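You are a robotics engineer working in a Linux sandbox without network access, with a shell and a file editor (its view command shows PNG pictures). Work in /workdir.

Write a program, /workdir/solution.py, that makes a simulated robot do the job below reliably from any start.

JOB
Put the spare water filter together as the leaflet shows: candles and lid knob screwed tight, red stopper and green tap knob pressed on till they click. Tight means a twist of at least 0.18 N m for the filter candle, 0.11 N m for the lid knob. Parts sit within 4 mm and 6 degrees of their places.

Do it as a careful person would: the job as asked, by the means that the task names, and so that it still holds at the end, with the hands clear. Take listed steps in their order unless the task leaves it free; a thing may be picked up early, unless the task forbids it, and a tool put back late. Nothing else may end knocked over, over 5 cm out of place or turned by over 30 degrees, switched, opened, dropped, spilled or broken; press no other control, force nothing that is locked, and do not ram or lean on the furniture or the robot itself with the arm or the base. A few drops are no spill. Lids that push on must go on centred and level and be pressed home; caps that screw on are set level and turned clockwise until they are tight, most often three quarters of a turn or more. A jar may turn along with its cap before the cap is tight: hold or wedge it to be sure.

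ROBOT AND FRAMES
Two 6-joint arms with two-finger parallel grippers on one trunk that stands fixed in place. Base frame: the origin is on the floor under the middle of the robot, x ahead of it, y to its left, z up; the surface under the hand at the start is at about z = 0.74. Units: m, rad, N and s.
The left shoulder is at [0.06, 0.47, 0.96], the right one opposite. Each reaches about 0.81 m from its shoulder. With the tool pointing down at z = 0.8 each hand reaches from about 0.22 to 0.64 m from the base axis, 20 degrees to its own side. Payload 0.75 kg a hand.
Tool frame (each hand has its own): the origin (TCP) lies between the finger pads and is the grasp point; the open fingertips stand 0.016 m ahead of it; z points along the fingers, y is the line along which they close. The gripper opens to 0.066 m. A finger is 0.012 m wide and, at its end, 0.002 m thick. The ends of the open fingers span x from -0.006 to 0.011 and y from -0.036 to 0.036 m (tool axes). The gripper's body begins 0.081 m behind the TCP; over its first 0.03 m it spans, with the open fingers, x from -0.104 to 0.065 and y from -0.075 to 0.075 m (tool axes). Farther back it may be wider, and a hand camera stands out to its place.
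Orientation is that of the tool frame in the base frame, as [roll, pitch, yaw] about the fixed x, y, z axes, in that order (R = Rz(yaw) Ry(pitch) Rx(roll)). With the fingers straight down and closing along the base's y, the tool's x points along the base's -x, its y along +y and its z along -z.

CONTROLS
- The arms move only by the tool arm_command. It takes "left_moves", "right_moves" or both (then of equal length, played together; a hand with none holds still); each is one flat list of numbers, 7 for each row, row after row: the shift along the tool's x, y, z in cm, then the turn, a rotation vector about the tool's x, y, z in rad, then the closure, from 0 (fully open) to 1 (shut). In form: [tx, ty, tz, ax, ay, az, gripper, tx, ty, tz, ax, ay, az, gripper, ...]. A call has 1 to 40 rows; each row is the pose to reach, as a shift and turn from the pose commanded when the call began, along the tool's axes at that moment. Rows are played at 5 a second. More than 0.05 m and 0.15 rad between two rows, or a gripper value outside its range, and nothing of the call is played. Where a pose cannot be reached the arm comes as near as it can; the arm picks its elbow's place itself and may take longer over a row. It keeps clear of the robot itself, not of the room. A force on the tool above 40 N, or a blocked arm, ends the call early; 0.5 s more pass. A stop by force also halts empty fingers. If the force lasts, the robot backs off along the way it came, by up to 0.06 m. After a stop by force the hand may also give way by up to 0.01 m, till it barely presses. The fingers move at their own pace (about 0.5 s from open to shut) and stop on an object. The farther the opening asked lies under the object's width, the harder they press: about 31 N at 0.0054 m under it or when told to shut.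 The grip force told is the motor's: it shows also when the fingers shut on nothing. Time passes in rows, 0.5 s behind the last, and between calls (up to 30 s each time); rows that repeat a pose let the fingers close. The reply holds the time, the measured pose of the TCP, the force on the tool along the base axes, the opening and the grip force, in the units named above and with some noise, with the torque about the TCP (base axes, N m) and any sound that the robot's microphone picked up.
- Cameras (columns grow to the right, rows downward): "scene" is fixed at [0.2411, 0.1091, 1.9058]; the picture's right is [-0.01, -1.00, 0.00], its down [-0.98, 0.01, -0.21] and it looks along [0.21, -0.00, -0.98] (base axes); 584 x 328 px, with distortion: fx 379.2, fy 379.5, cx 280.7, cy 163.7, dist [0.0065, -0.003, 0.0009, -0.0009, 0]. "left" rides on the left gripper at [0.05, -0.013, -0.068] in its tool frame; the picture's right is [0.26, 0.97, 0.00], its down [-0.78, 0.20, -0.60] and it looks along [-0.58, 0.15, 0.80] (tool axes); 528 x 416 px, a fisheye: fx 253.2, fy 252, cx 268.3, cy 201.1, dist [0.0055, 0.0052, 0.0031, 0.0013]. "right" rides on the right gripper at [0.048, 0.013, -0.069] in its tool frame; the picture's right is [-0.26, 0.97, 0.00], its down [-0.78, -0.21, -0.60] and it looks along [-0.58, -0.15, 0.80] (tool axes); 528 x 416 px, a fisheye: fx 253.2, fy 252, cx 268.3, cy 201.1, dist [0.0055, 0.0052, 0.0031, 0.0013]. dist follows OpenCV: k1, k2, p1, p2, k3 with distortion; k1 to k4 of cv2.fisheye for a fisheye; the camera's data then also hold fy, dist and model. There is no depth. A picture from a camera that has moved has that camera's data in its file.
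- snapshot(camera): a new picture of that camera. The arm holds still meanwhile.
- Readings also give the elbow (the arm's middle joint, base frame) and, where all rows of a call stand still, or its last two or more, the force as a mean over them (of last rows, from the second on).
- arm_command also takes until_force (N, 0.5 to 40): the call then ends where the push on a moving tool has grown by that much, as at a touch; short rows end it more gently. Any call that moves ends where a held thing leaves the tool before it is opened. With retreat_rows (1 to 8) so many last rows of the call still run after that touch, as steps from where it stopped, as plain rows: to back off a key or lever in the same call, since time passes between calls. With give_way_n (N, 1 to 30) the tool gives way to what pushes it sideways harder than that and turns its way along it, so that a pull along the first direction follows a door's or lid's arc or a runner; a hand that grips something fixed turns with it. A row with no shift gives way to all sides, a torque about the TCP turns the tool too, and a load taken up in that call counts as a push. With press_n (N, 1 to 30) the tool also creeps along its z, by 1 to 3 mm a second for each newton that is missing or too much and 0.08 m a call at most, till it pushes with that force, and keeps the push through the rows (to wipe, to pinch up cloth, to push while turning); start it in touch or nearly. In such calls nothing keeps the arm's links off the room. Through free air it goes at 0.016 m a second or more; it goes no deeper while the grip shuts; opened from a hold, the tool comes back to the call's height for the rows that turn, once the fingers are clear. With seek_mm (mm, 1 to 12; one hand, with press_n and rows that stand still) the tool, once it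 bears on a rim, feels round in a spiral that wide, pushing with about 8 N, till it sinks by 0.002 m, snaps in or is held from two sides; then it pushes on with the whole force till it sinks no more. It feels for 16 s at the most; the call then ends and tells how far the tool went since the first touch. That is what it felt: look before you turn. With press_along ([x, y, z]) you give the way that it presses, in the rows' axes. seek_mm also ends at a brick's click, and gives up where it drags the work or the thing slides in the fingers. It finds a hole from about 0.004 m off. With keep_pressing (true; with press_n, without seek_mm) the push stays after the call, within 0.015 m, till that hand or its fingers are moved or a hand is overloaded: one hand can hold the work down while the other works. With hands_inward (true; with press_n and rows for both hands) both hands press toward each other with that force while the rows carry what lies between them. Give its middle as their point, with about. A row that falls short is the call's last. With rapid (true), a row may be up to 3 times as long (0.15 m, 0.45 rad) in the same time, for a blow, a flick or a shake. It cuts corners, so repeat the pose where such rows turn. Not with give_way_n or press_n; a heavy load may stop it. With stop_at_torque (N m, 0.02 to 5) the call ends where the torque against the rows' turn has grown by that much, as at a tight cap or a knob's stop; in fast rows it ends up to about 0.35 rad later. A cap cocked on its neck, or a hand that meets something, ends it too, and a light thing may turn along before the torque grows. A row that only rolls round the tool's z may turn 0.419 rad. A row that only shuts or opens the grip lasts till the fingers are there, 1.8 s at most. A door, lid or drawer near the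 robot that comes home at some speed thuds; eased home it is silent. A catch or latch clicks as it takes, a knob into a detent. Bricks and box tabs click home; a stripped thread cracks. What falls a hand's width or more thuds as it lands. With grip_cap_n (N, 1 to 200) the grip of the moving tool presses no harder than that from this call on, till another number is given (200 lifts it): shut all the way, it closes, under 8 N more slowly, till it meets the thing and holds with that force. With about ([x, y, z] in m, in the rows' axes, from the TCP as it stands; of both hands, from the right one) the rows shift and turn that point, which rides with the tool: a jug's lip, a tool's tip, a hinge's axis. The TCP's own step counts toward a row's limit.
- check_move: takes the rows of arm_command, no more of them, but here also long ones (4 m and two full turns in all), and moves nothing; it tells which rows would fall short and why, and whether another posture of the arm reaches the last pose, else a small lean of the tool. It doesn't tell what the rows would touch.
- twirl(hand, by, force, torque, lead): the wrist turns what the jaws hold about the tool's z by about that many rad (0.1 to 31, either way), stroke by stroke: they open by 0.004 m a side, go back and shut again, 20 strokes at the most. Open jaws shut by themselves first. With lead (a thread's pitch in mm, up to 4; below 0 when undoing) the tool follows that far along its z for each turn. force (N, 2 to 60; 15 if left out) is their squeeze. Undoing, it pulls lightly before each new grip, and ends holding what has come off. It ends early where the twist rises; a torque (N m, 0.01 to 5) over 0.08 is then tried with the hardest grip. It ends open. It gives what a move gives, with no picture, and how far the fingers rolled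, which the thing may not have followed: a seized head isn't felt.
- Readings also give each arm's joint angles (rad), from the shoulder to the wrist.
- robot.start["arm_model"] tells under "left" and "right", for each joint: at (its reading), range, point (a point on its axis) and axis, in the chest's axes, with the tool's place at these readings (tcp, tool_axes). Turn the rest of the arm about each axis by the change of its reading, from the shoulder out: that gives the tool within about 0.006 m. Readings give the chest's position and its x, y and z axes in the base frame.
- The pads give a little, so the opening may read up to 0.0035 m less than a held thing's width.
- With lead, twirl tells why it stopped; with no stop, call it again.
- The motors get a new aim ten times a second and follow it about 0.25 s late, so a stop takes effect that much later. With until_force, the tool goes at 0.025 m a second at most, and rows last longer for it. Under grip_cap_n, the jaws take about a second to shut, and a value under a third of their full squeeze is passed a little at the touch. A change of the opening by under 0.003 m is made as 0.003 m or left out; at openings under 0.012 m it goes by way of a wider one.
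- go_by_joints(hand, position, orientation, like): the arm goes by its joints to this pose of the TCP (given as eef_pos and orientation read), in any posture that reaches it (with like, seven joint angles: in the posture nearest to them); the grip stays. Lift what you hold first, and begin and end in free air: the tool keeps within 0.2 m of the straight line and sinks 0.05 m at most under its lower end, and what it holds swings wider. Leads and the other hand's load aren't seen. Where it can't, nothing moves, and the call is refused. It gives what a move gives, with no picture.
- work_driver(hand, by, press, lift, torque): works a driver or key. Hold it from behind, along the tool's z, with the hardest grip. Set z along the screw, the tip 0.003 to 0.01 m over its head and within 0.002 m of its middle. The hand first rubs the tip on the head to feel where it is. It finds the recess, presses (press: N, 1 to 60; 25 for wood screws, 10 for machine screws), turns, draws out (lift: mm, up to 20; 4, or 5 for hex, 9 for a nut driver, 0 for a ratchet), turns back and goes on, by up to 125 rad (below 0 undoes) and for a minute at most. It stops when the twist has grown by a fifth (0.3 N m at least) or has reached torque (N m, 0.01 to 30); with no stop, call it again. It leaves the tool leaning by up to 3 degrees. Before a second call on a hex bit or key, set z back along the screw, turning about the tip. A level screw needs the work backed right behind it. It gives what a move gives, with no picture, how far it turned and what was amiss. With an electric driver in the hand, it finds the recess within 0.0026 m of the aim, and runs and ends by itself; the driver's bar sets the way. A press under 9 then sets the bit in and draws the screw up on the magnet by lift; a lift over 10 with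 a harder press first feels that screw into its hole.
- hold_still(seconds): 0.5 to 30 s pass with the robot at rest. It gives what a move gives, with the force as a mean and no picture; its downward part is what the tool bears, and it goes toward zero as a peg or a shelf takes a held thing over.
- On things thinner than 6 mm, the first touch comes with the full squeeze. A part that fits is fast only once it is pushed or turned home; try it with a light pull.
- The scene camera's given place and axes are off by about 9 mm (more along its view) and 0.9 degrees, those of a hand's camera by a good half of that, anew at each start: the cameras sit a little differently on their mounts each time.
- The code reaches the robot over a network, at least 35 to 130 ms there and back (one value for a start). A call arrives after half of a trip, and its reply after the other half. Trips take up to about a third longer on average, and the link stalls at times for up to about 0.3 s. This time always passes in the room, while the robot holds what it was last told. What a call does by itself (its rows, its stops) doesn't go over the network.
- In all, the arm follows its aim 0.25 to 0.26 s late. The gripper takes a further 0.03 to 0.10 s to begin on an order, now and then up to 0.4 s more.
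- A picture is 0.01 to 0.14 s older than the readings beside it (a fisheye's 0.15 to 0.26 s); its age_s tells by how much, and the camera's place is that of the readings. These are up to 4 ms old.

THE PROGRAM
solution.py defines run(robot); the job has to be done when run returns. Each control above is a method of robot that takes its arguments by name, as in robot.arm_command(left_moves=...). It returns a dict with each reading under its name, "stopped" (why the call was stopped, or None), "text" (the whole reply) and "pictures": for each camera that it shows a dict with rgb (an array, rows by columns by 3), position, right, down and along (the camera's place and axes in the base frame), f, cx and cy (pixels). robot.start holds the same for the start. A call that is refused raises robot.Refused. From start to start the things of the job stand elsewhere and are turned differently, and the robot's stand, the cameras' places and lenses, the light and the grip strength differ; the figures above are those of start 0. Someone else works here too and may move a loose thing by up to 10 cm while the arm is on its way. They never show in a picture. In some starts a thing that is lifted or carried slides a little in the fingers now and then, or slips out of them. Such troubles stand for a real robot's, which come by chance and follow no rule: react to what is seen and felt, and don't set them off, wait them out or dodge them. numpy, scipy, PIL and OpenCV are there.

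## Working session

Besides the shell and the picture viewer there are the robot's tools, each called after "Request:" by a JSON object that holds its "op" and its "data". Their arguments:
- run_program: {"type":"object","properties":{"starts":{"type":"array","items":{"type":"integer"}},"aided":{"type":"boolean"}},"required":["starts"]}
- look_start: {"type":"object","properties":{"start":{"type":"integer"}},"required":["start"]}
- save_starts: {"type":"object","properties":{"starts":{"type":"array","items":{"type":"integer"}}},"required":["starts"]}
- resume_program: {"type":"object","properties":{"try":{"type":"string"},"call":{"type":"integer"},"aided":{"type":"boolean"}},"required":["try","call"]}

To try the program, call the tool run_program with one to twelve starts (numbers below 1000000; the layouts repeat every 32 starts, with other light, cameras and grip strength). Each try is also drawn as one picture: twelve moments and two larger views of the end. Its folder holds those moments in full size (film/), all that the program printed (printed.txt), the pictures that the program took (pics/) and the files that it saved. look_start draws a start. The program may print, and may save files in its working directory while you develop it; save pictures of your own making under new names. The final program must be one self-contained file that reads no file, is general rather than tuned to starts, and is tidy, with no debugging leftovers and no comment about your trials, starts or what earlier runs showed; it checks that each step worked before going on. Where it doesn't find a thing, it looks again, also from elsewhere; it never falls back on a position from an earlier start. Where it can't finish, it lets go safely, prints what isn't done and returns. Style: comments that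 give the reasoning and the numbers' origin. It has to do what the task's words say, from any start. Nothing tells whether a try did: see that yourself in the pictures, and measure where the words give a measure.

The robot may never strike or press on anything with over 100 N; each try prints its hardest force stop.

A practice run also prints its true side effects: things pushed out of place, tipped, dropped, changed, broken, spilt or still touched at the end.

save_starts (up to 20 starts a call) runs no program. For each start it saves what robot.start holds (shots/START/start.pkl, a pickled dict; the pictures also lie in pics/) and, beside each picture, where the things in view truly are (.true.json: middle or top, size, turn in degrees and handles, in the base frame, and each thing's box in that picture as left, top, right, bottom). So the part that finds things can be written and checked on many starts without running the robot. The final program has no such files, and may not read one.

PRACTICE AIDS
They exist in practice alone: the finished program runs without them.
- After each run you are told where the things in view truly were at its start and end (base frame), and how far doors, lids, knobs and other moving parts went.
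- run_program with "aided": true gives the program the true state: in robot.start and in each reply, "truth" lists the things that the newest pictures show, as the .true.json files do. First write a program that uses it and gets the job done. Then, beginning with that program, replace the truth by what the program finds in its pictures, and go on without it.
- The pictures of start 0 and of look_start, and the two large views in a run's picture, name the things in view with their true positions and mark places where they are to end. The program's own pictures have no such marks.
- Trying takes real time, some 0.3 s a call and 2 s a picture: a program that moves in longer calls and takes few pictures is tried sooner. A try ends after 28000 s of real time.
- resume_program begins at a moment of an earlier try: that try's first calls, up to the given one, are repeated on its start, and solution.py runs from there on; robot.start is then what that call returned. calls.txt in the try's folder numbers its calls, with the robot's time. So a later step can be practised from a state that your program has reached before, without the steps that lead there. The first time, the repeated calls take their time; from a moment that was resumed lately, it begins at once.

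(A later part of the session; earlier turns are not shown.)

```bash
cd /workdir && cat src/e_plan.py
```

```text
# ----------------------------------------------------------------------------
# Planning: grasps, resting places, routes and the building site
# ----------------------------------------------------------------------------

# The gripper's body in the tool frame (rail, motor, camera, wrist), and the middle line of the forearm.
BODY = np.vstack([Block((-28, -75, -105), (28, 75, -78)).skin(12 * MM),
                  Block((-118, -25, -135), (-28, 25, -92)).skin(15 * MM),
                  Block((44, -36, -97), (66, 36, -68)).skin(12 * MM), cylinder(40, -220, -135).skin(18 * MM)])
FOREARM_LINE, FOREARM_RADIUS = np.linspace(0.1, FOREARM, 6)[:, None] * UP, 0.04
# The plate on which the arms stand ends here, toward the table and upward.
PLATE_FRONT, PLATE_TOP = 0.18, 0.84
FAR = 0.07  # beyond this a gap is simply wide
TIP_ROOM = 1.5 * MM  # kept between the fingertips and the table
PARK = np.array([-0.1, -0.55, 1.9, 0, 1.75, 0])
TURNS = spin("z", np.arange(0, 360, 15) * DEG)
LEANS = np.r_[0, np.outer([5, 10, 20, 30, 35, 40, 45, 50, 60, 75, 90], [1, -1]).ravel()] * DEG
STACK = Kind("filter", [cylinder(81, 0, 245)])  # the room that the finished filter takes
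HOP = 3.0  # the cost of setting a thing down and taking it anew, in units of Arm.strain


class Hold:
    """How a kind of thing is held, in mm: the point `pad` (tool x, z) goes to this radius and height on the thing,
    which is `width` thick there. The hand may lean about the line of closing; when seating, by `lean` degrees at most."""

    def __init__(self, radius, height, width, pad, lean, play=22):
        self.width, self.lean = width * MM, lean * DEG
        self.opening = min(self.width + play * MM, FULL_OPENING)
        self.release = min(self.width + 10 * MM, FULL_OPENING)
        sides = shift(y=np.unique([-radius, radius]) * MM, z=height * MM)
        points = (TURNS[:, None] @ sides).reshape(-1, 4, 4)
        # Tool poses in the thing's frame, by lean and by direction.
        self.grasps = points @ (spin("y", np.pi - LEANS) @ shift(-pad[0] * MM, 0, -pad[1] * MM))[:, None]


# Parts that are screwed lie on the tool's axis (pad x = 0) and are held without lean, so that the wrist can turn them.
HOLDS = {CROCK: Hold(75, 108, 6, (3, 2), 45), TAP_KNOB: Hold(0, 11, 23, (3, 6), 20),
         CARTRIDGE: Hold(0, 62, 44, (3, 3), 20), COLLAR: Hold(73.5, 14, 14.5, (3, 7), 30),
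         CHAMBER: Hold(74, 84, 4, (3, 2), 30), STOPPER: Hold(0, 32, 14, (3, 8), 20), SEAL: Hold(14, 8, 9, (4.3, 12), 20, 14),
         CANDLE: Hold(0, 66, 34.5, (0, 4), 0), LID: Hold(0, 27, 22.5, (3, 8), 30), LID_KNOB: Hold(0, 11, 31, (0, 6), 0)}


def hand_points(opening):
    return np.vstack([finger_corners(opening, 3).reshape(-1, 3), BODY])


def lean_of(T):
    return np.arccos(np.clip(-T[..., 2, 2], -1, 1))


def off_table(T, opening):
    """Tool poses, raised as far as it takes to keep the fingertips off the table."""
    lowest = apply(T, finger_corners(opening, 1)[:, :3].reshape(-1, 3))[..., 2].min(-1)
    return shift(z=np.maximum(TABLE + TIP_ROOM - lowest, 0)) @ T


def gaps(points, things):
    """How far each point is from the things and from the robot's plate."""
    flat = points.reshape(-1, 3)
    gap = np.minimum(np.maximum(flat[:, 0] - PLATE_FRONT, flat[:, 2] - PLATE_TOP), FAR)
    for thing in things:
        offset = flat - thing.middle
        near = np.flatnonzero(np.einsum("ni,ni->n", offset, offset) < (thing.kind.reach + FAR) ** 2)
        if len(near):
            gap[near] = np.minimum(gap[near], thing.distance(flat[near]))
    return gap.reshape(points.shape[:-1])


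def arm_gaps(arm, q, riding, things):
    """For each posture the gaps of the points that ride with the tool, and of the forearm; then the lowest height."""
    chain = arm.chain(q + arm.offsets)
    points, forearm = apply(arm.base @ chain[-1], riding), apply(arm.base @ chain[2], FOREARM_LINE)
    to_trunk = np.maximum(norm((points - arm.shoulder)[..., :2]) - 0.1, points[..., 2] - arm.shoulder[2] - 0.05)
    return (np.c_[np.minimum(gaps(points, things), to_trunk), gaps(forearm, things) - FOREARM_RADIUS],
            points[..., 2].min(1) - TABLE)


def reach_cost(arm, T):
    """How good tool poses are for an arm. It must also reach 3 cm higher, close level, keep its body off the table and
    not lean so far that the camera looks over the work; and it had best point straight down."""
    cost = np.full(T.shape[:-2], np.inf)
    corners = [(-0.118, 0, -0.092), (-0.118, 0, -0.135), (0.066, 0, -0.068), (0.04, 0, -0.22)]
    ok = (abs(T[..., 2, 1]) < 0.15) & (T[..., 2, 0] > -0.75) & (apply(T, corners)[..., 2].min(-1) > TABLE + 0.012)
    T = T[ok]
    cost[ok] = (np.maximum(arm.strain(arm.ik(T)), arm.strain(arm.ik(shift(z=0.03) @ T)))
                + (lean_of(T) / (30 * DEG)) ** 2)
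    return cost


def pose_cost(arm, T, opening, things):
    """reach_cost, plus a cost for all that comes within 1 cm of the hand, there or on the last 3 cm down."""
    cost = reach_cost(arm, T)
    for height in (0, 0.03):
        ok = np.isfinite(cost)
        if ok.any():
            gap, _ = arm_gaps(arm, arm.ik(shift(z=height) @ T[ok]), hand_points(opening), things)
            cost[ok] += np.where(gap.min(1) > 0.5 * MM, 0.15 * (np.clip(1 - gap / 0.01, 0, 1) ** 3).sum(1), np.inf)
    return cost


def footprint(points):
    """The cells under the hull of these points."""
    cells = np.round((points[:, :2] - CELLS[0, 0, :2]) / CELL)[:, ::-1].astype(np.int32)
    return cv2.fillConvexPoly(np.zeros(CELLS.shape[:2], np.uint8), cv2.convexHull(cells), 1)


def room_beside(taken):
    return CELL * cv2.distanceTransform((taken == 0).astype(np.uint8), cv2.DIST_L2, 5)


def cell_of(place):
    index = np.round((place[..., :2] - CELLS[0, 0, :2]) / CELL).astype(int)
    return tuple(np.moveaxis(np.clip(index, 0, np.array(CELLS.shape[:2]) - 1), -1, 0))


class Seat:
    """Where a thing belongs: a pose in its carrier's frame (or the base frame). If keyed, its turn matters too."""

    def __init__(self, carrier, offset, keyed=False):
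        self.carrier, self.offset, self.keyed = carrier, offset, keyed

    @property
    def T(self):
        return self.offset if self.carrier is None else self.carrier.T @ self.offset


class Planner:
    def __init__(self, arms):
        self.arms, self.world, self.table = arms, [], None

    def standing(self, *without):
        return [thing for thing in self.world if thing.arm is None and thing not in without]

    def things(self, kind):
        return [thing for thing in self.world if thing.kind is kind]

    def costs_at(self, arm, thing, T, opening):
        """pose_cost of each grasp on the thing, were it to lie at T."""
        tools = off_table(T @ HOLDS[thing.kind].grasps, opening)
        return pose_cost(arm, tools, opening, self.standing(thing) + [Thing(thing.kind, T)])

    def resting_places(self, thing):
        """Seats where a thing can be set down: free spots on the table, and the holder's free holes if it has a stud."""
        kind, others = thing.kind, self.standing(thing)
        rest = shift(*-apply(kind.rests[0], kind.middle)[:2]) @ kind.rests[0]
        upright = rest[2, 2] > 0.9
        taken = sum(footprint(apply(other.T, other.kind.skin)) for other in others)
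        room = np.minimum(room_beside(taken), self.table + (0.01 if upright else -0.01)) - (kind.radius if upright else kind.reach)
        step = 5 if upright else 9
        cells = CELLS[::step, ::step][((room > 0.03) & (CELLS[..., 0] < 0.62))[::step, ::step]]
        seats = [Seat(None, shift(*cell) @ turn @ rest) for cell in cells for turn in TURNS[::24 if upright else 3]]
        for holder in [] if upright else self.things(HOLDER):
            holes = [Seat(holder, hole @ shift(z=-kind.stud)) for hole in HOLDER_HOLES]
            seats += [hole for hole in holes if gaps(hole.T[:3, 3] + np.array([[0, 0, 0.03]]),
                                                     self.standing(thing, holder)).min() > 0.025]
        return seats

    def next_move(self, thing, seat=None, takers=(), keep_clear=None):
        """The first move on the cheapest way of a thing to its seat, as (arm, tool pose, where it goes).

        One grasp does not always serve: a thing may have to change hands, or be stood up, so it may rest on the way.
        Without a seat, it is to end where one of the takers can take it from above and the map keep_clear allows it."""
        hold = HOLDS[thing.kind]
        pick = {arm: self.costs_at(arm, thing, thing.T, hold.opening) for arm in self.arms}
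        finish = {arm: np.full(hold.grasps.shape[:2], np.inf) for arm in self.arms}
        if seat:
            fit = abs(LEANS) <= hold.lean + 1e-6
            for arm in self.arms:
                finish[arm][fit] = self.costs_at(arm, thing, seat.T, hold.release)[fit]
        options = [(pick[arm] + (finish[arm] if seat and seat.keyed else finish[arm].min(1, keepdims=True)), arm, seat)
                   for arm in self.arms]
        if min(total.min() for total, _, _ in options) > HOP + 1:
            options += self.detours(thing, pick, finish, takers, keep_clear)
        total, arm, target = min(options, key=lambda option: option[0].min())
        if not np.isfinite(total.min()):
            raise Trouble(f"no way was found to take the {thing.name} where it has to go")
        grasp = hold.grasps[np.unravel_index(total.argmin(), total.shape)]
        return arm, off_table(thing.T @ grasp, hold.opening), target

    def detours(self, thing, pick, finish, takers, keep_clear):
        """Options for next_move that lead by way of a resting place. A thing is round, so all that a grasp carries from
        one place to the next is its lean, and the cost from each place on comes out of a few rounds of minima."""
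        hold, places = HOLDS[thing.kind], self.resting_places(thing)
        if not places:
            return []
        poses = np.array([place.T for place in places])
        tools = poses[:, None, None] @ hold.grasps[:, ::1 if poses[0, 2, 2] < 0.9 else 3]
        detour = norm(poses[:, :2, 3] - thing.middle[:2])[:, None]
        cost = {arm: reach_cost(arm, tools).min(2) + detour for arm in self.arms}
        stay = np.full(len(places), np.inf)
        if takers:
            allowed = keep_clear[cell_of(apply(poses, thing.kind.middle))] > thing.kind.reach + 0.015
            stay[allowed] = np.min([cost[arm][allowed, 0] for arm in takers], 0)
        checked = np.zeros(len(places), bool)
        for _ in range(25):
            onward = stay
            for _ in range(3):
                carried = {arm: np.minimum(finish[arm].min(1), HOP + (cost[arm] + onward[:, None]).min(0)) for arm in cost}
                onward = np.min([stay] + [(cost[arm] + carried[arm]).min(1) for arm in cost], 0)
            totals = [HOP + (pick[arm].min(1) + cost[arm]).min(1) + onward for arm in cost]
            side, k = np.unravel_index(np.argmin(totals), np.shape(totals))
            if checked[k] or not np.isfinite(totals[side][k]):
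                break
            # So far that place was judged by reach alone; now its neighbours count too.
            checked[k] = True
            for arm in cost:
                cost[arm][k] = self.costs_at(arm, thing, poses[k], hold.opening).min(1) + detour[k]
            if np.isfinite(stay[k]):
                stay[k] = min(cost[arm][k, 0] for arm in takers)
        arm = self.arms[side]
        return [(HOP + pick[arm] + cost[arm][k][:, None] + onward[k], arm, places[k])]

    def seating_turn(self, arm, seat):
        """The seat, turned about its axis as suits the arm and its present hold best."""
        thing = arm.held
        turns = np.eye(4)[None] if seat.keyed or seat.T[2, 2] < 0.9 else spin("z", np.arange(0, 360, 5) * DEG)
        cost = pose_cost(arm, seat.T @ turns @ inv(thing.T), HOLDS[thing.kind].release, self.standing())
        if not np.isfinite(cost.min()):
            return None
        return Seat(seat.carrier, seat.offset @ turns[cost.argmin()], seat.keyed)

    def column(self, arm, T):
        """Postures from T upward in steps of 2.5 cm; where reach runs out, the hand leans away from the shoulder."""
        outward = np.arctan2(*(T[:2, 3] - arm.shoulder[:2])[::-1])
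        leans = shift(*T[:3, 3]) @ spin("z", outward) @ spin("y", -np.arange(0, 50, 2.5) * DEG) @ spin("z", -outward)
        q = arm.ik(shift(z=np.arange(0, 0.23, 0.025))[:, None] @ leans @ shift(*-T[:3, 3]) @ T)
        strain = arm.strain(q) + 0.1 * np.arange(len(leans))
        postures = [q[0, 0]]
        for level, costs in zip(q[1:], strain[1:]):
            if not np.isfinite(costs.min()) or abs(level[costs.argmin()] - postures[-1]).max() > 0.6:
                break
            postures.append(level[costs.argmin()])
        return np.array(postures)

    def route(self, arm, goal):
        """A way to the tool pose goal as three lines of postures: up, across and down."""
        things, riding = self.standing(), hand_points(arm.width)
        if arm.held:
            skin = arm.held.kind.skin
            riding = np.vstack([riding, apply(arm.held.T, skin[::len(skin) // 400 + 1])])

        def across(a, b):
            """The cost of a straight line of postures. It keeps 2 cm from things, as the arm trails and sags by about
            1 cm, and if long stays 11 cm over the table, above all that somebody may have moved unseen."""
            length = norm(np.diff(apply(arm.fk(np.linspace(a, b, 9)), BODY[::40]), axis=0)).max(1).sum()
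            gap, height = arm_gaps(arm, np.linspace(a, b, int(length / 0.012) + 2), riding, things)
            need = min(0.02, 0.002 + length / 4)
            if min(gap.min(), height.min()) < need / 3:
                return np.inf
            return length + 50 * max(need - gap.min(), 0) + 10 * max(min(0.11, length / 2) - height.min(), 0)

        ends = []
        for T in (arm.tool, goal):
            postures = self.column(arm, T)
            gap = arm_gaps(arm, postures, riding, things)[0].min(1)
            blocked = np.flatnonzero(gap < min(gap[0], 2 * MM) - 1.5 * MM)
            ends.append(postures[:blocked[0]] if len(blocked) else postures)
        up, down = ends
        best = (np.inf, 0, 0, [])
        for i, j in sorted(np.ndindex(len(up), len(down)), key=sum):
            if 0.025 * (i + j) + norm(arm.fk(up[i])[:3, 3] - arm.fk(down[j])[:3, 3]) < best[0] - 0.05:
                best = min(best, (0.025 * (i + j) + across(up[i], down[j]), i, j, []))
        if best[0] > 1.2:
            # No good straight line: try by way of a posture that is drawn in and high.
            for share, (shoulder, elbow, pitch) in ((s, p) for s in (0.5, 0, 1) for p in ((-0.5, 1.6, 1.6), (-0.7, 1.4, 1.7))):
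                via = up[-1] + share * (down[-1] - up[-1])
                via[1:5] = shoulder, elbow, 0, pitch
                cost = 0.025 * (len(up) + len(down)) + across(up[-1], via) + across(via, down[-1])
                if cost < best[0]:
                    best = (cost, len(up) - 1, len(down) - 1, [via])
        cost, i, j, via = best
        if not np.isfinite(cost):
            raise Trouble(f"the {arm.side} arm has no free way")
        return up[1:i + 1], np.array(via + [down[j]]), down[:j][::-1]

    def viewpoint(self, place, distance=0.13, arms=None, unlike=()):
        """An arm and a tool pose from which a place shows ahead of the fingers, from another side than `unlike` views."""
        leans = np.concatenate([np.eye(4)[None]] + [TURNS[::2] @ spin("y", a * DEG) for a in (15, 30, 45)])
        axes = (leans[:, None] @ spin("y", np.pi) @ TURNS[::2]).reshape(-1, 4, 4)
        tools = np.concatenate([shift(*place) @ axes @ shift(-0.02, 0, -distance - more) for more in (0, 0.06)])
        options = []
        for arm in arms or self.arms:
            q, eyes = arm.ik(tools), (tools @ arm.mount)[:, :3, 3]
            cost = (arm.strain(q) + (angle_between(eyes - place, UP) / (30 * DEG)) ** 2 + 8 * norm(eyes - place)
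                    + 0.1 * abs(q - arm.q).sum(1) + 0.5 * (abs(arm.q - PARK).max() < 0.1))
            for view in unlike:
                cost += 4 * np.exp(-(angle_between(eyes - place, view.camera[:3, 3] - place) / (20 * DEG)) ** 2)
            for k in np.argsort(np.nan_to_num(cost, nan=np.inf))[:40]:
                if np.isfinite(cost[k]):
                    gap, height = arm_gaps(arm, q[k][None], hand_points(FULL_OPENING), self.standing())
                    hidden = any(solid.hides(apply(inv(thing.T), place[None]), apply(inv(thing.T), eyes[k]))[0]
                                 for thing in self.standing() if thing.distance(place[None])[0] > 2 * MM
                                 for solid in thing.kind.solids)
                    if min(gap.min(), height[0] - 0.02) > 0.02:
                        options.append((cost[k] + 5 * hidden, arm, tools[k]))
        if not options:
            return None
        return min(options, key=lambda option: option[0])[1:]

    def in_the_way(self, crock, site):
        """The things that must move before the crock is drawn to the site, each with the arms that are to take it
        later and a map of where it may go: those on the crock's way, and those the finished filter would put out of reach."""
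        room, stack = self.swept(crock, site), [Thing(STACK, shift(*site))]
        found = []
        for thing in self.standing(crock):
            if thing.kind in HOLDS:
                hold = HOLDS[thing.kind]
                # The lid knob needs the right arm, which alone can point down over the site.
                takers = self.arms if thing.kind in (TAP_KNOB, CARTRIDGE, COLLAR, LID) else self.arms[1:]
                tools = off_table(thing.T @ hold.grasps, hold.opening)
                early = thing.kind in (TAP_KNOB, CARTRIDGE, COLLAR, CHAMBER)
                now = min(pose_cost(arm, tools, hold.opening, []).min() for arm in self.arms)
                later = min(pose_cost(arm, tools, hold.opening, [] if early else stack).min() for arm in takers)
                if room[footprint(apply(thing.T, thing.kind.skin)) > 0].min(initial=1) < 0.012 or later > now + 2:
                    aside = np.minimum(room, norm(CELLS - site) - 0.17)
                    found.append((thing, takers, aside * ((CELLS[..., 1] < site[1]) | (len(takers) > 1))))
        return sorted(found, key=lambda entry: entry[0].kind is not LID_KNOB)[::-1]

    def swept(self, crock, site):
        """For each cell, its distance from the ground over which the crock and its tap slide to the site."""
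        taken = 0
        for solids in (crock.kind.solids[:1], TAP):
            skin = apply(crock.T, np.vstack([solid.skin(20 * MM) for solid in solids]))
            taken = taken | footprint(np.vstack([skin, skin + site - crock.T[:3, 3] * [1, 1, 0] - TABLE * UP]))
        return room_beside(taken)

    def choose_site(self, crock):
        """Where to build. A hand that points down reaches 0.55 m at the height of the lid knob, and the sockets lie 3 cm
        off the middle, so the site should be within 0.49 m of the right shoulder, and then as near the left as can be."""
        peg = apply(crock.T, PEG[:3, 3]) - crock.T[:3, 3]
        right, left = (norm((CELLS - SHOULDER[side])[..., :2]) for side in ("right", "left"))
        cost = (np.maximum(right - 0.47, 0) / 0.025) ** 2 + (np.maximum(left - 0.57, 0) / 0.05) ** 2
        cost[(self.table < CROCK.radius + 5 * MM) | (CELLS[..., 0] < PLATE_FRONT + max(0.11, 0.045 - peg[0]))] = np.inf
        prints = {thing: footprint(apply(thing.T, thing.kind.skin)) > 0 for thing in self.standing(crock)}
        options = []
        for k in np.argsort(cost[::2, ::2], None)[:150]:
            site, total = CELLS[::2, ::2].reshape(-1, 3)[k], cost[::2, ::2].flat[k]
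            room = self.swept(crock, site)
            for thing, cells in prints.items():
                gap = room[cells].min(initial=1)
                if thing.kind in HOLDS:
                    total += (gap < 0.012) * (3 if thing.kind.reach > 0.07 else 1)
                else:
                    total += np.inf if gap < 0.008 else max(0.035 - gap, 0) / 0.01
            options.append((total, k))
        total, k = min(options)
        if not np.isfinite(total):
            raise Trouble("there is no room to build within the arms' reach")
        return CELLS[::2, ::2].reshape(-1, 3)[k]

    def drag_leg(self, crock, site):
        """An arm, its grasp and the shift that brings the crock farthest toward the site. The grasp is on the leading
        side of the rim, so that the crock trails straight behind it."""
        way, hold = (site - crock.T[:3, 3]) * [1, 1, 0], HOLDS[CROCK]
        leading = hold.grasps[abs(LEANS) <= hold.lean + 1e-6]
        leading = leading[(abs(leading[..., 1, 1]) > 0.999) & (leading[..., 1, 3] > 0)]  # those on the +y side
        headings = np.arctan2(way[1], way[0]) - np.pi / 2 + np.array([0, 8, -8]) * DEG
        tools = (shift(*crock.T[:3, 3]) @ spin("z", headings)[:, None] @ leading).reshape(-1, 4, 4)
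        shares, options = np.linspace(0, 1, 11), []
        for arm in self.arms:
            cost = np.array([pose_cost(arm, shift(*way * share) @ tools, hold.opening, self.standing(crock))
                             for share in shares])
            cost += np.repeat([0, 0.5, 0.5], len(leading))
            worst = np.maximum.accumulate(cost) + 40 * norm(way) * (1 - shares[:, None]) + HOP * (shares[:, None] < 1)
            step, k = np.unravel_index(worst[1:].argmin(), worst[1:].shape)
            options.append((worst[step + 1, k], arm, tools[k], way * shares[step + 1]))
        cost, arm, tool, leg = min(options, key=lambda option: option[0])
        if not np.isfinite(cost):
            raise Trouble("no arm can draw the crock nearer")
        return arm, tool, leg
```

```bash
cd /workdir && cat src/f_hands.py src/g_job.py
```

```text
# ----------------------------------------------------------------------------
# Looking, taking and setting down
# ----------------------------------------------------------------------------

# Tool places (x, y, z), yaws and leans from which the right hand's camera sees its half of the table from all sides; the
# left hand takes the mirror image. They differ in every joint, which is what shows the joints' offsets.
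SURVEY = [(0.24, -0.50, 0.99, -0.2, 0.0), (0.46, -0.56, 0.96, 1.5, 0.0), (0.50, -0.38, 0.98, -0.5, -0.1),
          (0.42, -0.30, 0.96, 0.9, 0.45), (0.30, -0.28, 1.08, 0.5, -0.25), (0.20, -0.22, 0.98, 0.0, 0.1),
          (0.27, -0.06, 0.98, 1.0, 0.0), (0.43, -0.10, 0.98, -1.2, -0.1), (0.44, -0.13, 0.97, 2.5, -0.2)]
SEEN = 0.22  # the least score of match() that shows a thing to be there
# Freedoms for adjust(): a thing that was seen before, and one in the hand, which the pads centre and square up.
NEARBY = np.array([2 * MM, 2 * MM, 1.5 * MM, 0.01, 0.01, 0.05])
JUST_SEEN = np.array([0.7 * MM, 0.7 * MM, 0.7 * MM, 0.003, 0.003, 0.003])
IN_HAND = np.array([1.5 * MM, 0.7 * MM, 1 * MM, 0.007, 0.01, 0.01])
# Where a hole is felt for, from where it is seen. The holes leave about 1 mm of play all round.
PECKS = np.vstack([np.zeros(3), 1.6 * MM * circle(6), 3 * MM * circle(10)])


class Mishap(Exception):
    """Something went otherwise than planned; the step is begun anew."""


class Hands(Planner):
    def __init__(self, robot):
        self.link = Link(robot)
        super().__init__([Arm(self.link, side) for side in ("left", "right")])

    # Moving

    def travel(self, arm, T):
        """Take the tool to T, with the other arm out of the way."""
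        for other in self.arms:
            if other is not arm:
                self.park(other)
        self.go(arm, T)
        arm.settle(T, 2 * MM)

    def park(self, arm):
        if abs(arm.q - PARK).max() > 0.1:
            self.go(arm, arm.fk(PARK))

    def go(self, arm, T):
        for line, speed in zip(self.route(arm, T), (0.025, 0.04, 0.02)):
            stopped = len(line) and arm.follow(arm.lead(line), speed)
            if stopped:
                raise Mishap(f"the {arm.side} arm was stopped: {stopped}")

    def lower(self, arm, T, near=5 * MM, force=6):
        """Go down to T, or till something bears with that force. Returns how far above T the tool stays.

        Friction sets the robot's own gentle stops off in free air, so from `near` on the arm goes in steps of 1.3 mm,
        each of which adds 8 N at most."""
        def height():
            return arm.tool[2, 3] - T[2, 3]

        if height() > near + 2 * MM and arm.glide(shift(z=near) @ T, until_force=15):
            return height()
        free = arm.load
        for aim in np.arange(min(near, height()) - 1.3 * MM, -9 * MM, -1.3 * MM):
            before = height()
            if before < 0.6 * MM or arm.nudge(arm.lead(arm.ik(shift(z=aim) @ T)[None])[0]):
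                break
            if arm.load - free > force and before - height() < 0.6 * MM:
                break
        return height()

    def above(self, arm, T, height):
        """T raised by that height, or by as much of it as the arm reaches."""
        raised = shift(z=np.linspace(height, 0, 6)) @ T
        return raised[np.argmax(np.isfinite(arm.strain(arm.ik(raised))))]

    # Looking

    def look(self, arm):
        arm.play(arm.aim[None])  # the picture is older than the readings, so the arm has to be at rest before it
        return View(arm, self.link.call("snapshot", camera=arm.side)["pictures"][arm.side])

    def survey(self):
        views = []
        for arm in self.arms:
            arm.follow([PARK])
        for arm in self.arms:
            for x, y, z, yaw, lean in SURVEY:
                arm.follow([arm.ik(shift(x, y * arm.sign, z) @ spin("z", yaw * arm.sign) @ spin("y", np.pi - lean))])
                views.append(self.look(arm))
            arm.follow([arm.ik(shift(0.35, -0.3 * arm.sign, 1.05) @ spin("y", np.pi)), PARK])
        self.world, self.missing, self.table = first_sight(views, self.arms)
        self.calibration_views = views

    def sighted(self, thing, views, freedom=NEARBY, span=10 * MM, least=SEEN):
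        """Refit a thing near where it is believed to be. If it does not show there, the belief is left as it was."""
        before, best = thing.T, (-1, thing.T)
        for reach in (0, span)[:1 + (span > 0)]:
            thing.T = before
            match(views, thing, self.world, reach, span / 4 + MM)
            adjust(views, {thing: freedom}, self.world, (16, 10, 5, 3, 2)[thing.arm is None:])
            score = match(views, thing, self.world)
            if score > best[0] + 0.1:
                best = (score, thing.T)
        thing.score = best[0]
        thing.T = best[1] if thing.score > least else before
        if thing.fitted:
            self.move_along(thing, before)
        return thing.score > least

    def move_along(self, thing, before):
        """What is fitted together moves as one."""
        for other in self.world:
            if other.fitted and other is not thing:
                other.T = thing.T @ inv(before) @ other.T

    def views_of(self, place, count, distance=0.13, arms=None):
        views = []
        for _ in range(count):
            choice = self.viewpoint(place, distance, arms, views)
            if choice:
                self.travel(*choice)
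                choice[0].grip(FULL_OPENING)
                views.append(self.look(choice[0]))
        return views

    def find_again(self, thing):
        """Look for a thing that is not where it was believed to be: near there first, then over the whole table."""
        last = thing.middle * [1, 1, 0] + TABLE * UP
        self.world.remove(thing)
        views = self.views_of(last + 0.01 * UP, 3, 0.17)
        found = list(self.world)
        if share_out(views, [thing.kind], found, (self.table > 5 * MM) & (norm(CELLS - last) < 0.2)):
            self.world.append(thing)
            raise Trouble(f"the {thing.name} is not to be found")
        thing.T, thing.marks = found[-1].T, thing.kind.marks
        self.world.append(thing)

    # Taking and setting down

    def take(self, arm, thing, tool):
        hold, grasp = HOLDS[thing.kind], inv(thing.T) @ tool
        self.travel(arm, self.above(arm, tool, 0.05))
        arm.grip(hold.opening)
        if not self.sighted(thing, [self.look(arm)]):
            self.find_again(thing)
            raise Mishap(f"the {thing.name} had been moved")
        tool = off_table(thing.T @ grasp, hold.opening)
        arm.settle(shift(z=0.02) @ tool)
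        if self.lower(arm, tool) > 3 * MM:
            raise Mishap(f"the hand met something on its way to the {thing.name}")
        arm.trim(np.zeros(3), tool[:3, 3], 1.2 * MM)
        arm.grip(0)
        if not -6 * MM < arm.width - hold.width < 4 * MM:
            arm.grip(hold.opening)
            raise Mishap(f"the fingers did not close on the {thing.name}")
        # What hangs to one side of the pads may pivot between them; what hangs straight below them keeps its tilt.
        thing.freedom = IN_HAND * ([1, 1, 1, 3, 5, 3] if thing.T[2, 2] < 0.9 or thing.kind.reach > 0.07 else 1)
        thing.T, thing.arm, arm.held, arm.grip_width = inv(arm.tool) @ thing.T, arm, thing, arm.width
        # The pads bring the place that they hold to the middle between them.
        thing.T = shift(y=-apply(thing.T, grasp[:3, 3])[1]) @ thing.T

    def check_hold(self, arm):
        if arm.width < arm.grip_width - 2 * MM:
            raise Mishap(f"the {arm.held.name} slipped out of the fingers")

    def let_go(self, arm, T):
        """Leave the held thing, now at T. The fingers open as far as leaves them the most room, and rise off it."""
        thing = arm.held
        arm.relax()
        thing.T, thing.arm, arm.held = arm.tool @ thing.T, None, None
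        self.back_off(arm)
        thing.T = T

    def back_off(self, arm):
        way = self.column(arm, arm.tool)[:2]
        openings = np.minimum(arm.width + np.arange(8, 25, 2) * MM, FULL_OPENING)
        room = [gaps(apply(arm.fk(way), finger_corners(opening, 3).reshape(-1, 3)), self.standing()).min()
                for opening in openings]
        arm.grip(openings[np.argmax(room)])
        arm.glide(arm.fk(way[-1]), 0.008)

    def hover(self, arm, seat, depth):
        """Carry the held thing to a place over a seat that takes it `depth` deep, with a look at both from clear above
        the carrier and another from close by. Returns the seat as turned to suit the hand."""
        thing, carrier = arm.held, seat.carrier
        seat = self.seating_turn(arm, seat)
        if seat is None:
            raise Mishap(f"the {thing.name} lies awkwardly in the hand")
        heights = [depth + 0.015]
        if carrier and carrier.kind.height - seat.offset[2, 3] > 0.03:
            heights.insert(0, carrier.kind.height - seat.offset[2, 3] + 0.015)
        for height in heights:
            self.travel(arm, self.above(arm, seat.T @ inv(thing.T), height))
            view = self.look(arm)
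            self.check_hold(arm)
            self.sighted(thing, [view], thing.freedom, span=0, least=0.05)
            if carrier and not self.sighted(carrier, [view], JUST_SEEN, span=0, least=0.12) and carrier.in_sight > 50:
                raise Mishap(f"the {carrier.name} is not where it was")
        return seat

    def feel_in(self, arm, seat, depth, proud=0.0):
        """Lower the held thing into a seat that takes it `depth` deep, but for the last `proud` of that. Where it lands
        on the rim, it is lifted and tried a little to the side; dragging it over the rim would turn it in the fingers."""
        thing = arm.held
        for offset in PECKS:
            goal = shift(*offset) @ seat.T
            T = goal @ inv(thing.T)
            arm.settle(shift(z=depth + 4 * MM) @ T)
            arm.trim(thing.T[:3, 3], goal[:3, 3])
            height = self.lower(arm, shift(z=-4 * MM) @ T, depth + 8 * MM) - 4 * MM
            self.check_hold(arm)
            if height < -3.3 * MM:
                raise Mishap(f"nothing is under the {thing.name}")
            if height < (depth + proud) / 2:
                return
            arm.relax()
            arm.glide(shift(z=6 * MM) @ arm.tool)
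        raise Mishap(f"the {thing.name} does not go in")

    def press(self, arm, most):
        """Press the held thing straight down, 2 N harder each time, till it snaps in. Returns whether it did."""
        start, lead, heard = arm.tool, arm.aim - arm.q, len(self.link.sounds)
        for force in np.arange(2, 1.5 * most, 2):
            sunk = start[2, 3] - arm.tool[2, 3]
            if "snap" in self.link.sounds[heard:] or arm.load > most or sunk > 5 * MM:
                break
            arm.nudge(arm.ik(shift(z=-sunk) @ start) + lead + arm.spring(force))
        return "snap" in self.link.sounds[heard:]

    def set_down(self, arm, place):
        thing = arm.held
        depth = thing.kind.stud if place.carrier else 0
        place = self.hover(arm, place, depth)
        if place.carrier:
            self.feel_in(arm, place, depth)
        else:
            self.lower(arm, shift(z=-3 * MM) @ place.T @ inv(thing.T), 8 * MM, 4)
        self.let_go(arm, place.T)


# ----------------------------------------------------------------------------
# The job
# ----------------------------------------------------------------------------

class Job(Hands):
    def one(self, kind):
        return self.things(kind)[0]

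    def move(self, thing, seat=None, **goal):
        """Make the next move of a thing. Returns the arm if that now holds it ready for its seat."""
        arm, tool, target = self.next_move(thing, seat, **goal)
        if target.carrier:
            self.sighted(target.carrier, self.views_of(target.T[:3, 3] + 0.012 * UP, 2, 0.13, [arm]))
        self.take(arm, thing, tool)
        if target is seat:
            return arm
        self.set_down(arm, target)
        return None

    def clear_the_way(self):
        crock = self.one(CROCK)
        self.site = self.choose_site(crock)
        for _ in range(14):
            hindrances = self.in_the_way(crock, self.site)
            if not hindrances:
                return
            thing, takers, allowed = hindrances[0]
            self.move(thing, takers=takers, keep_clear=allowed)

    def draw_crock(self):
        crock = self.one(CROCK)
        for _ in range(4):
            if norm((crock.T[:3, 3] - self.site)[:2]) < 0.012:
                return
            arm, tool, leg = self.drag_leg(crock, self.site)
            self.take(arm, crock, tool)
            start, sag = arm.tool, arm.sag
            for share in np.r_[np.linspace(0, 1, int(norm(leg) / 0.04) + 2)[1:], 1]:
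                arm.glide(shift(*leg * share) @ start, 0.01)
            arm.sag = sag
            self.let_go(arm, upright(arm.tool @ crock.T))
            views = self.views_of(crock.middle + 0.06 * UP, 2)
            self.sighted(crock, views, ON_TABLE, 0.03)
            find_turn(views, crock, self.world)
            self.sighted(crock, views, ON_TABLE, 0)


def upright(T):
    return shift(*T[:2, 3], TABLE) @ spin("z", np.arctan2(T[1, 0], T[0, 0]))
```

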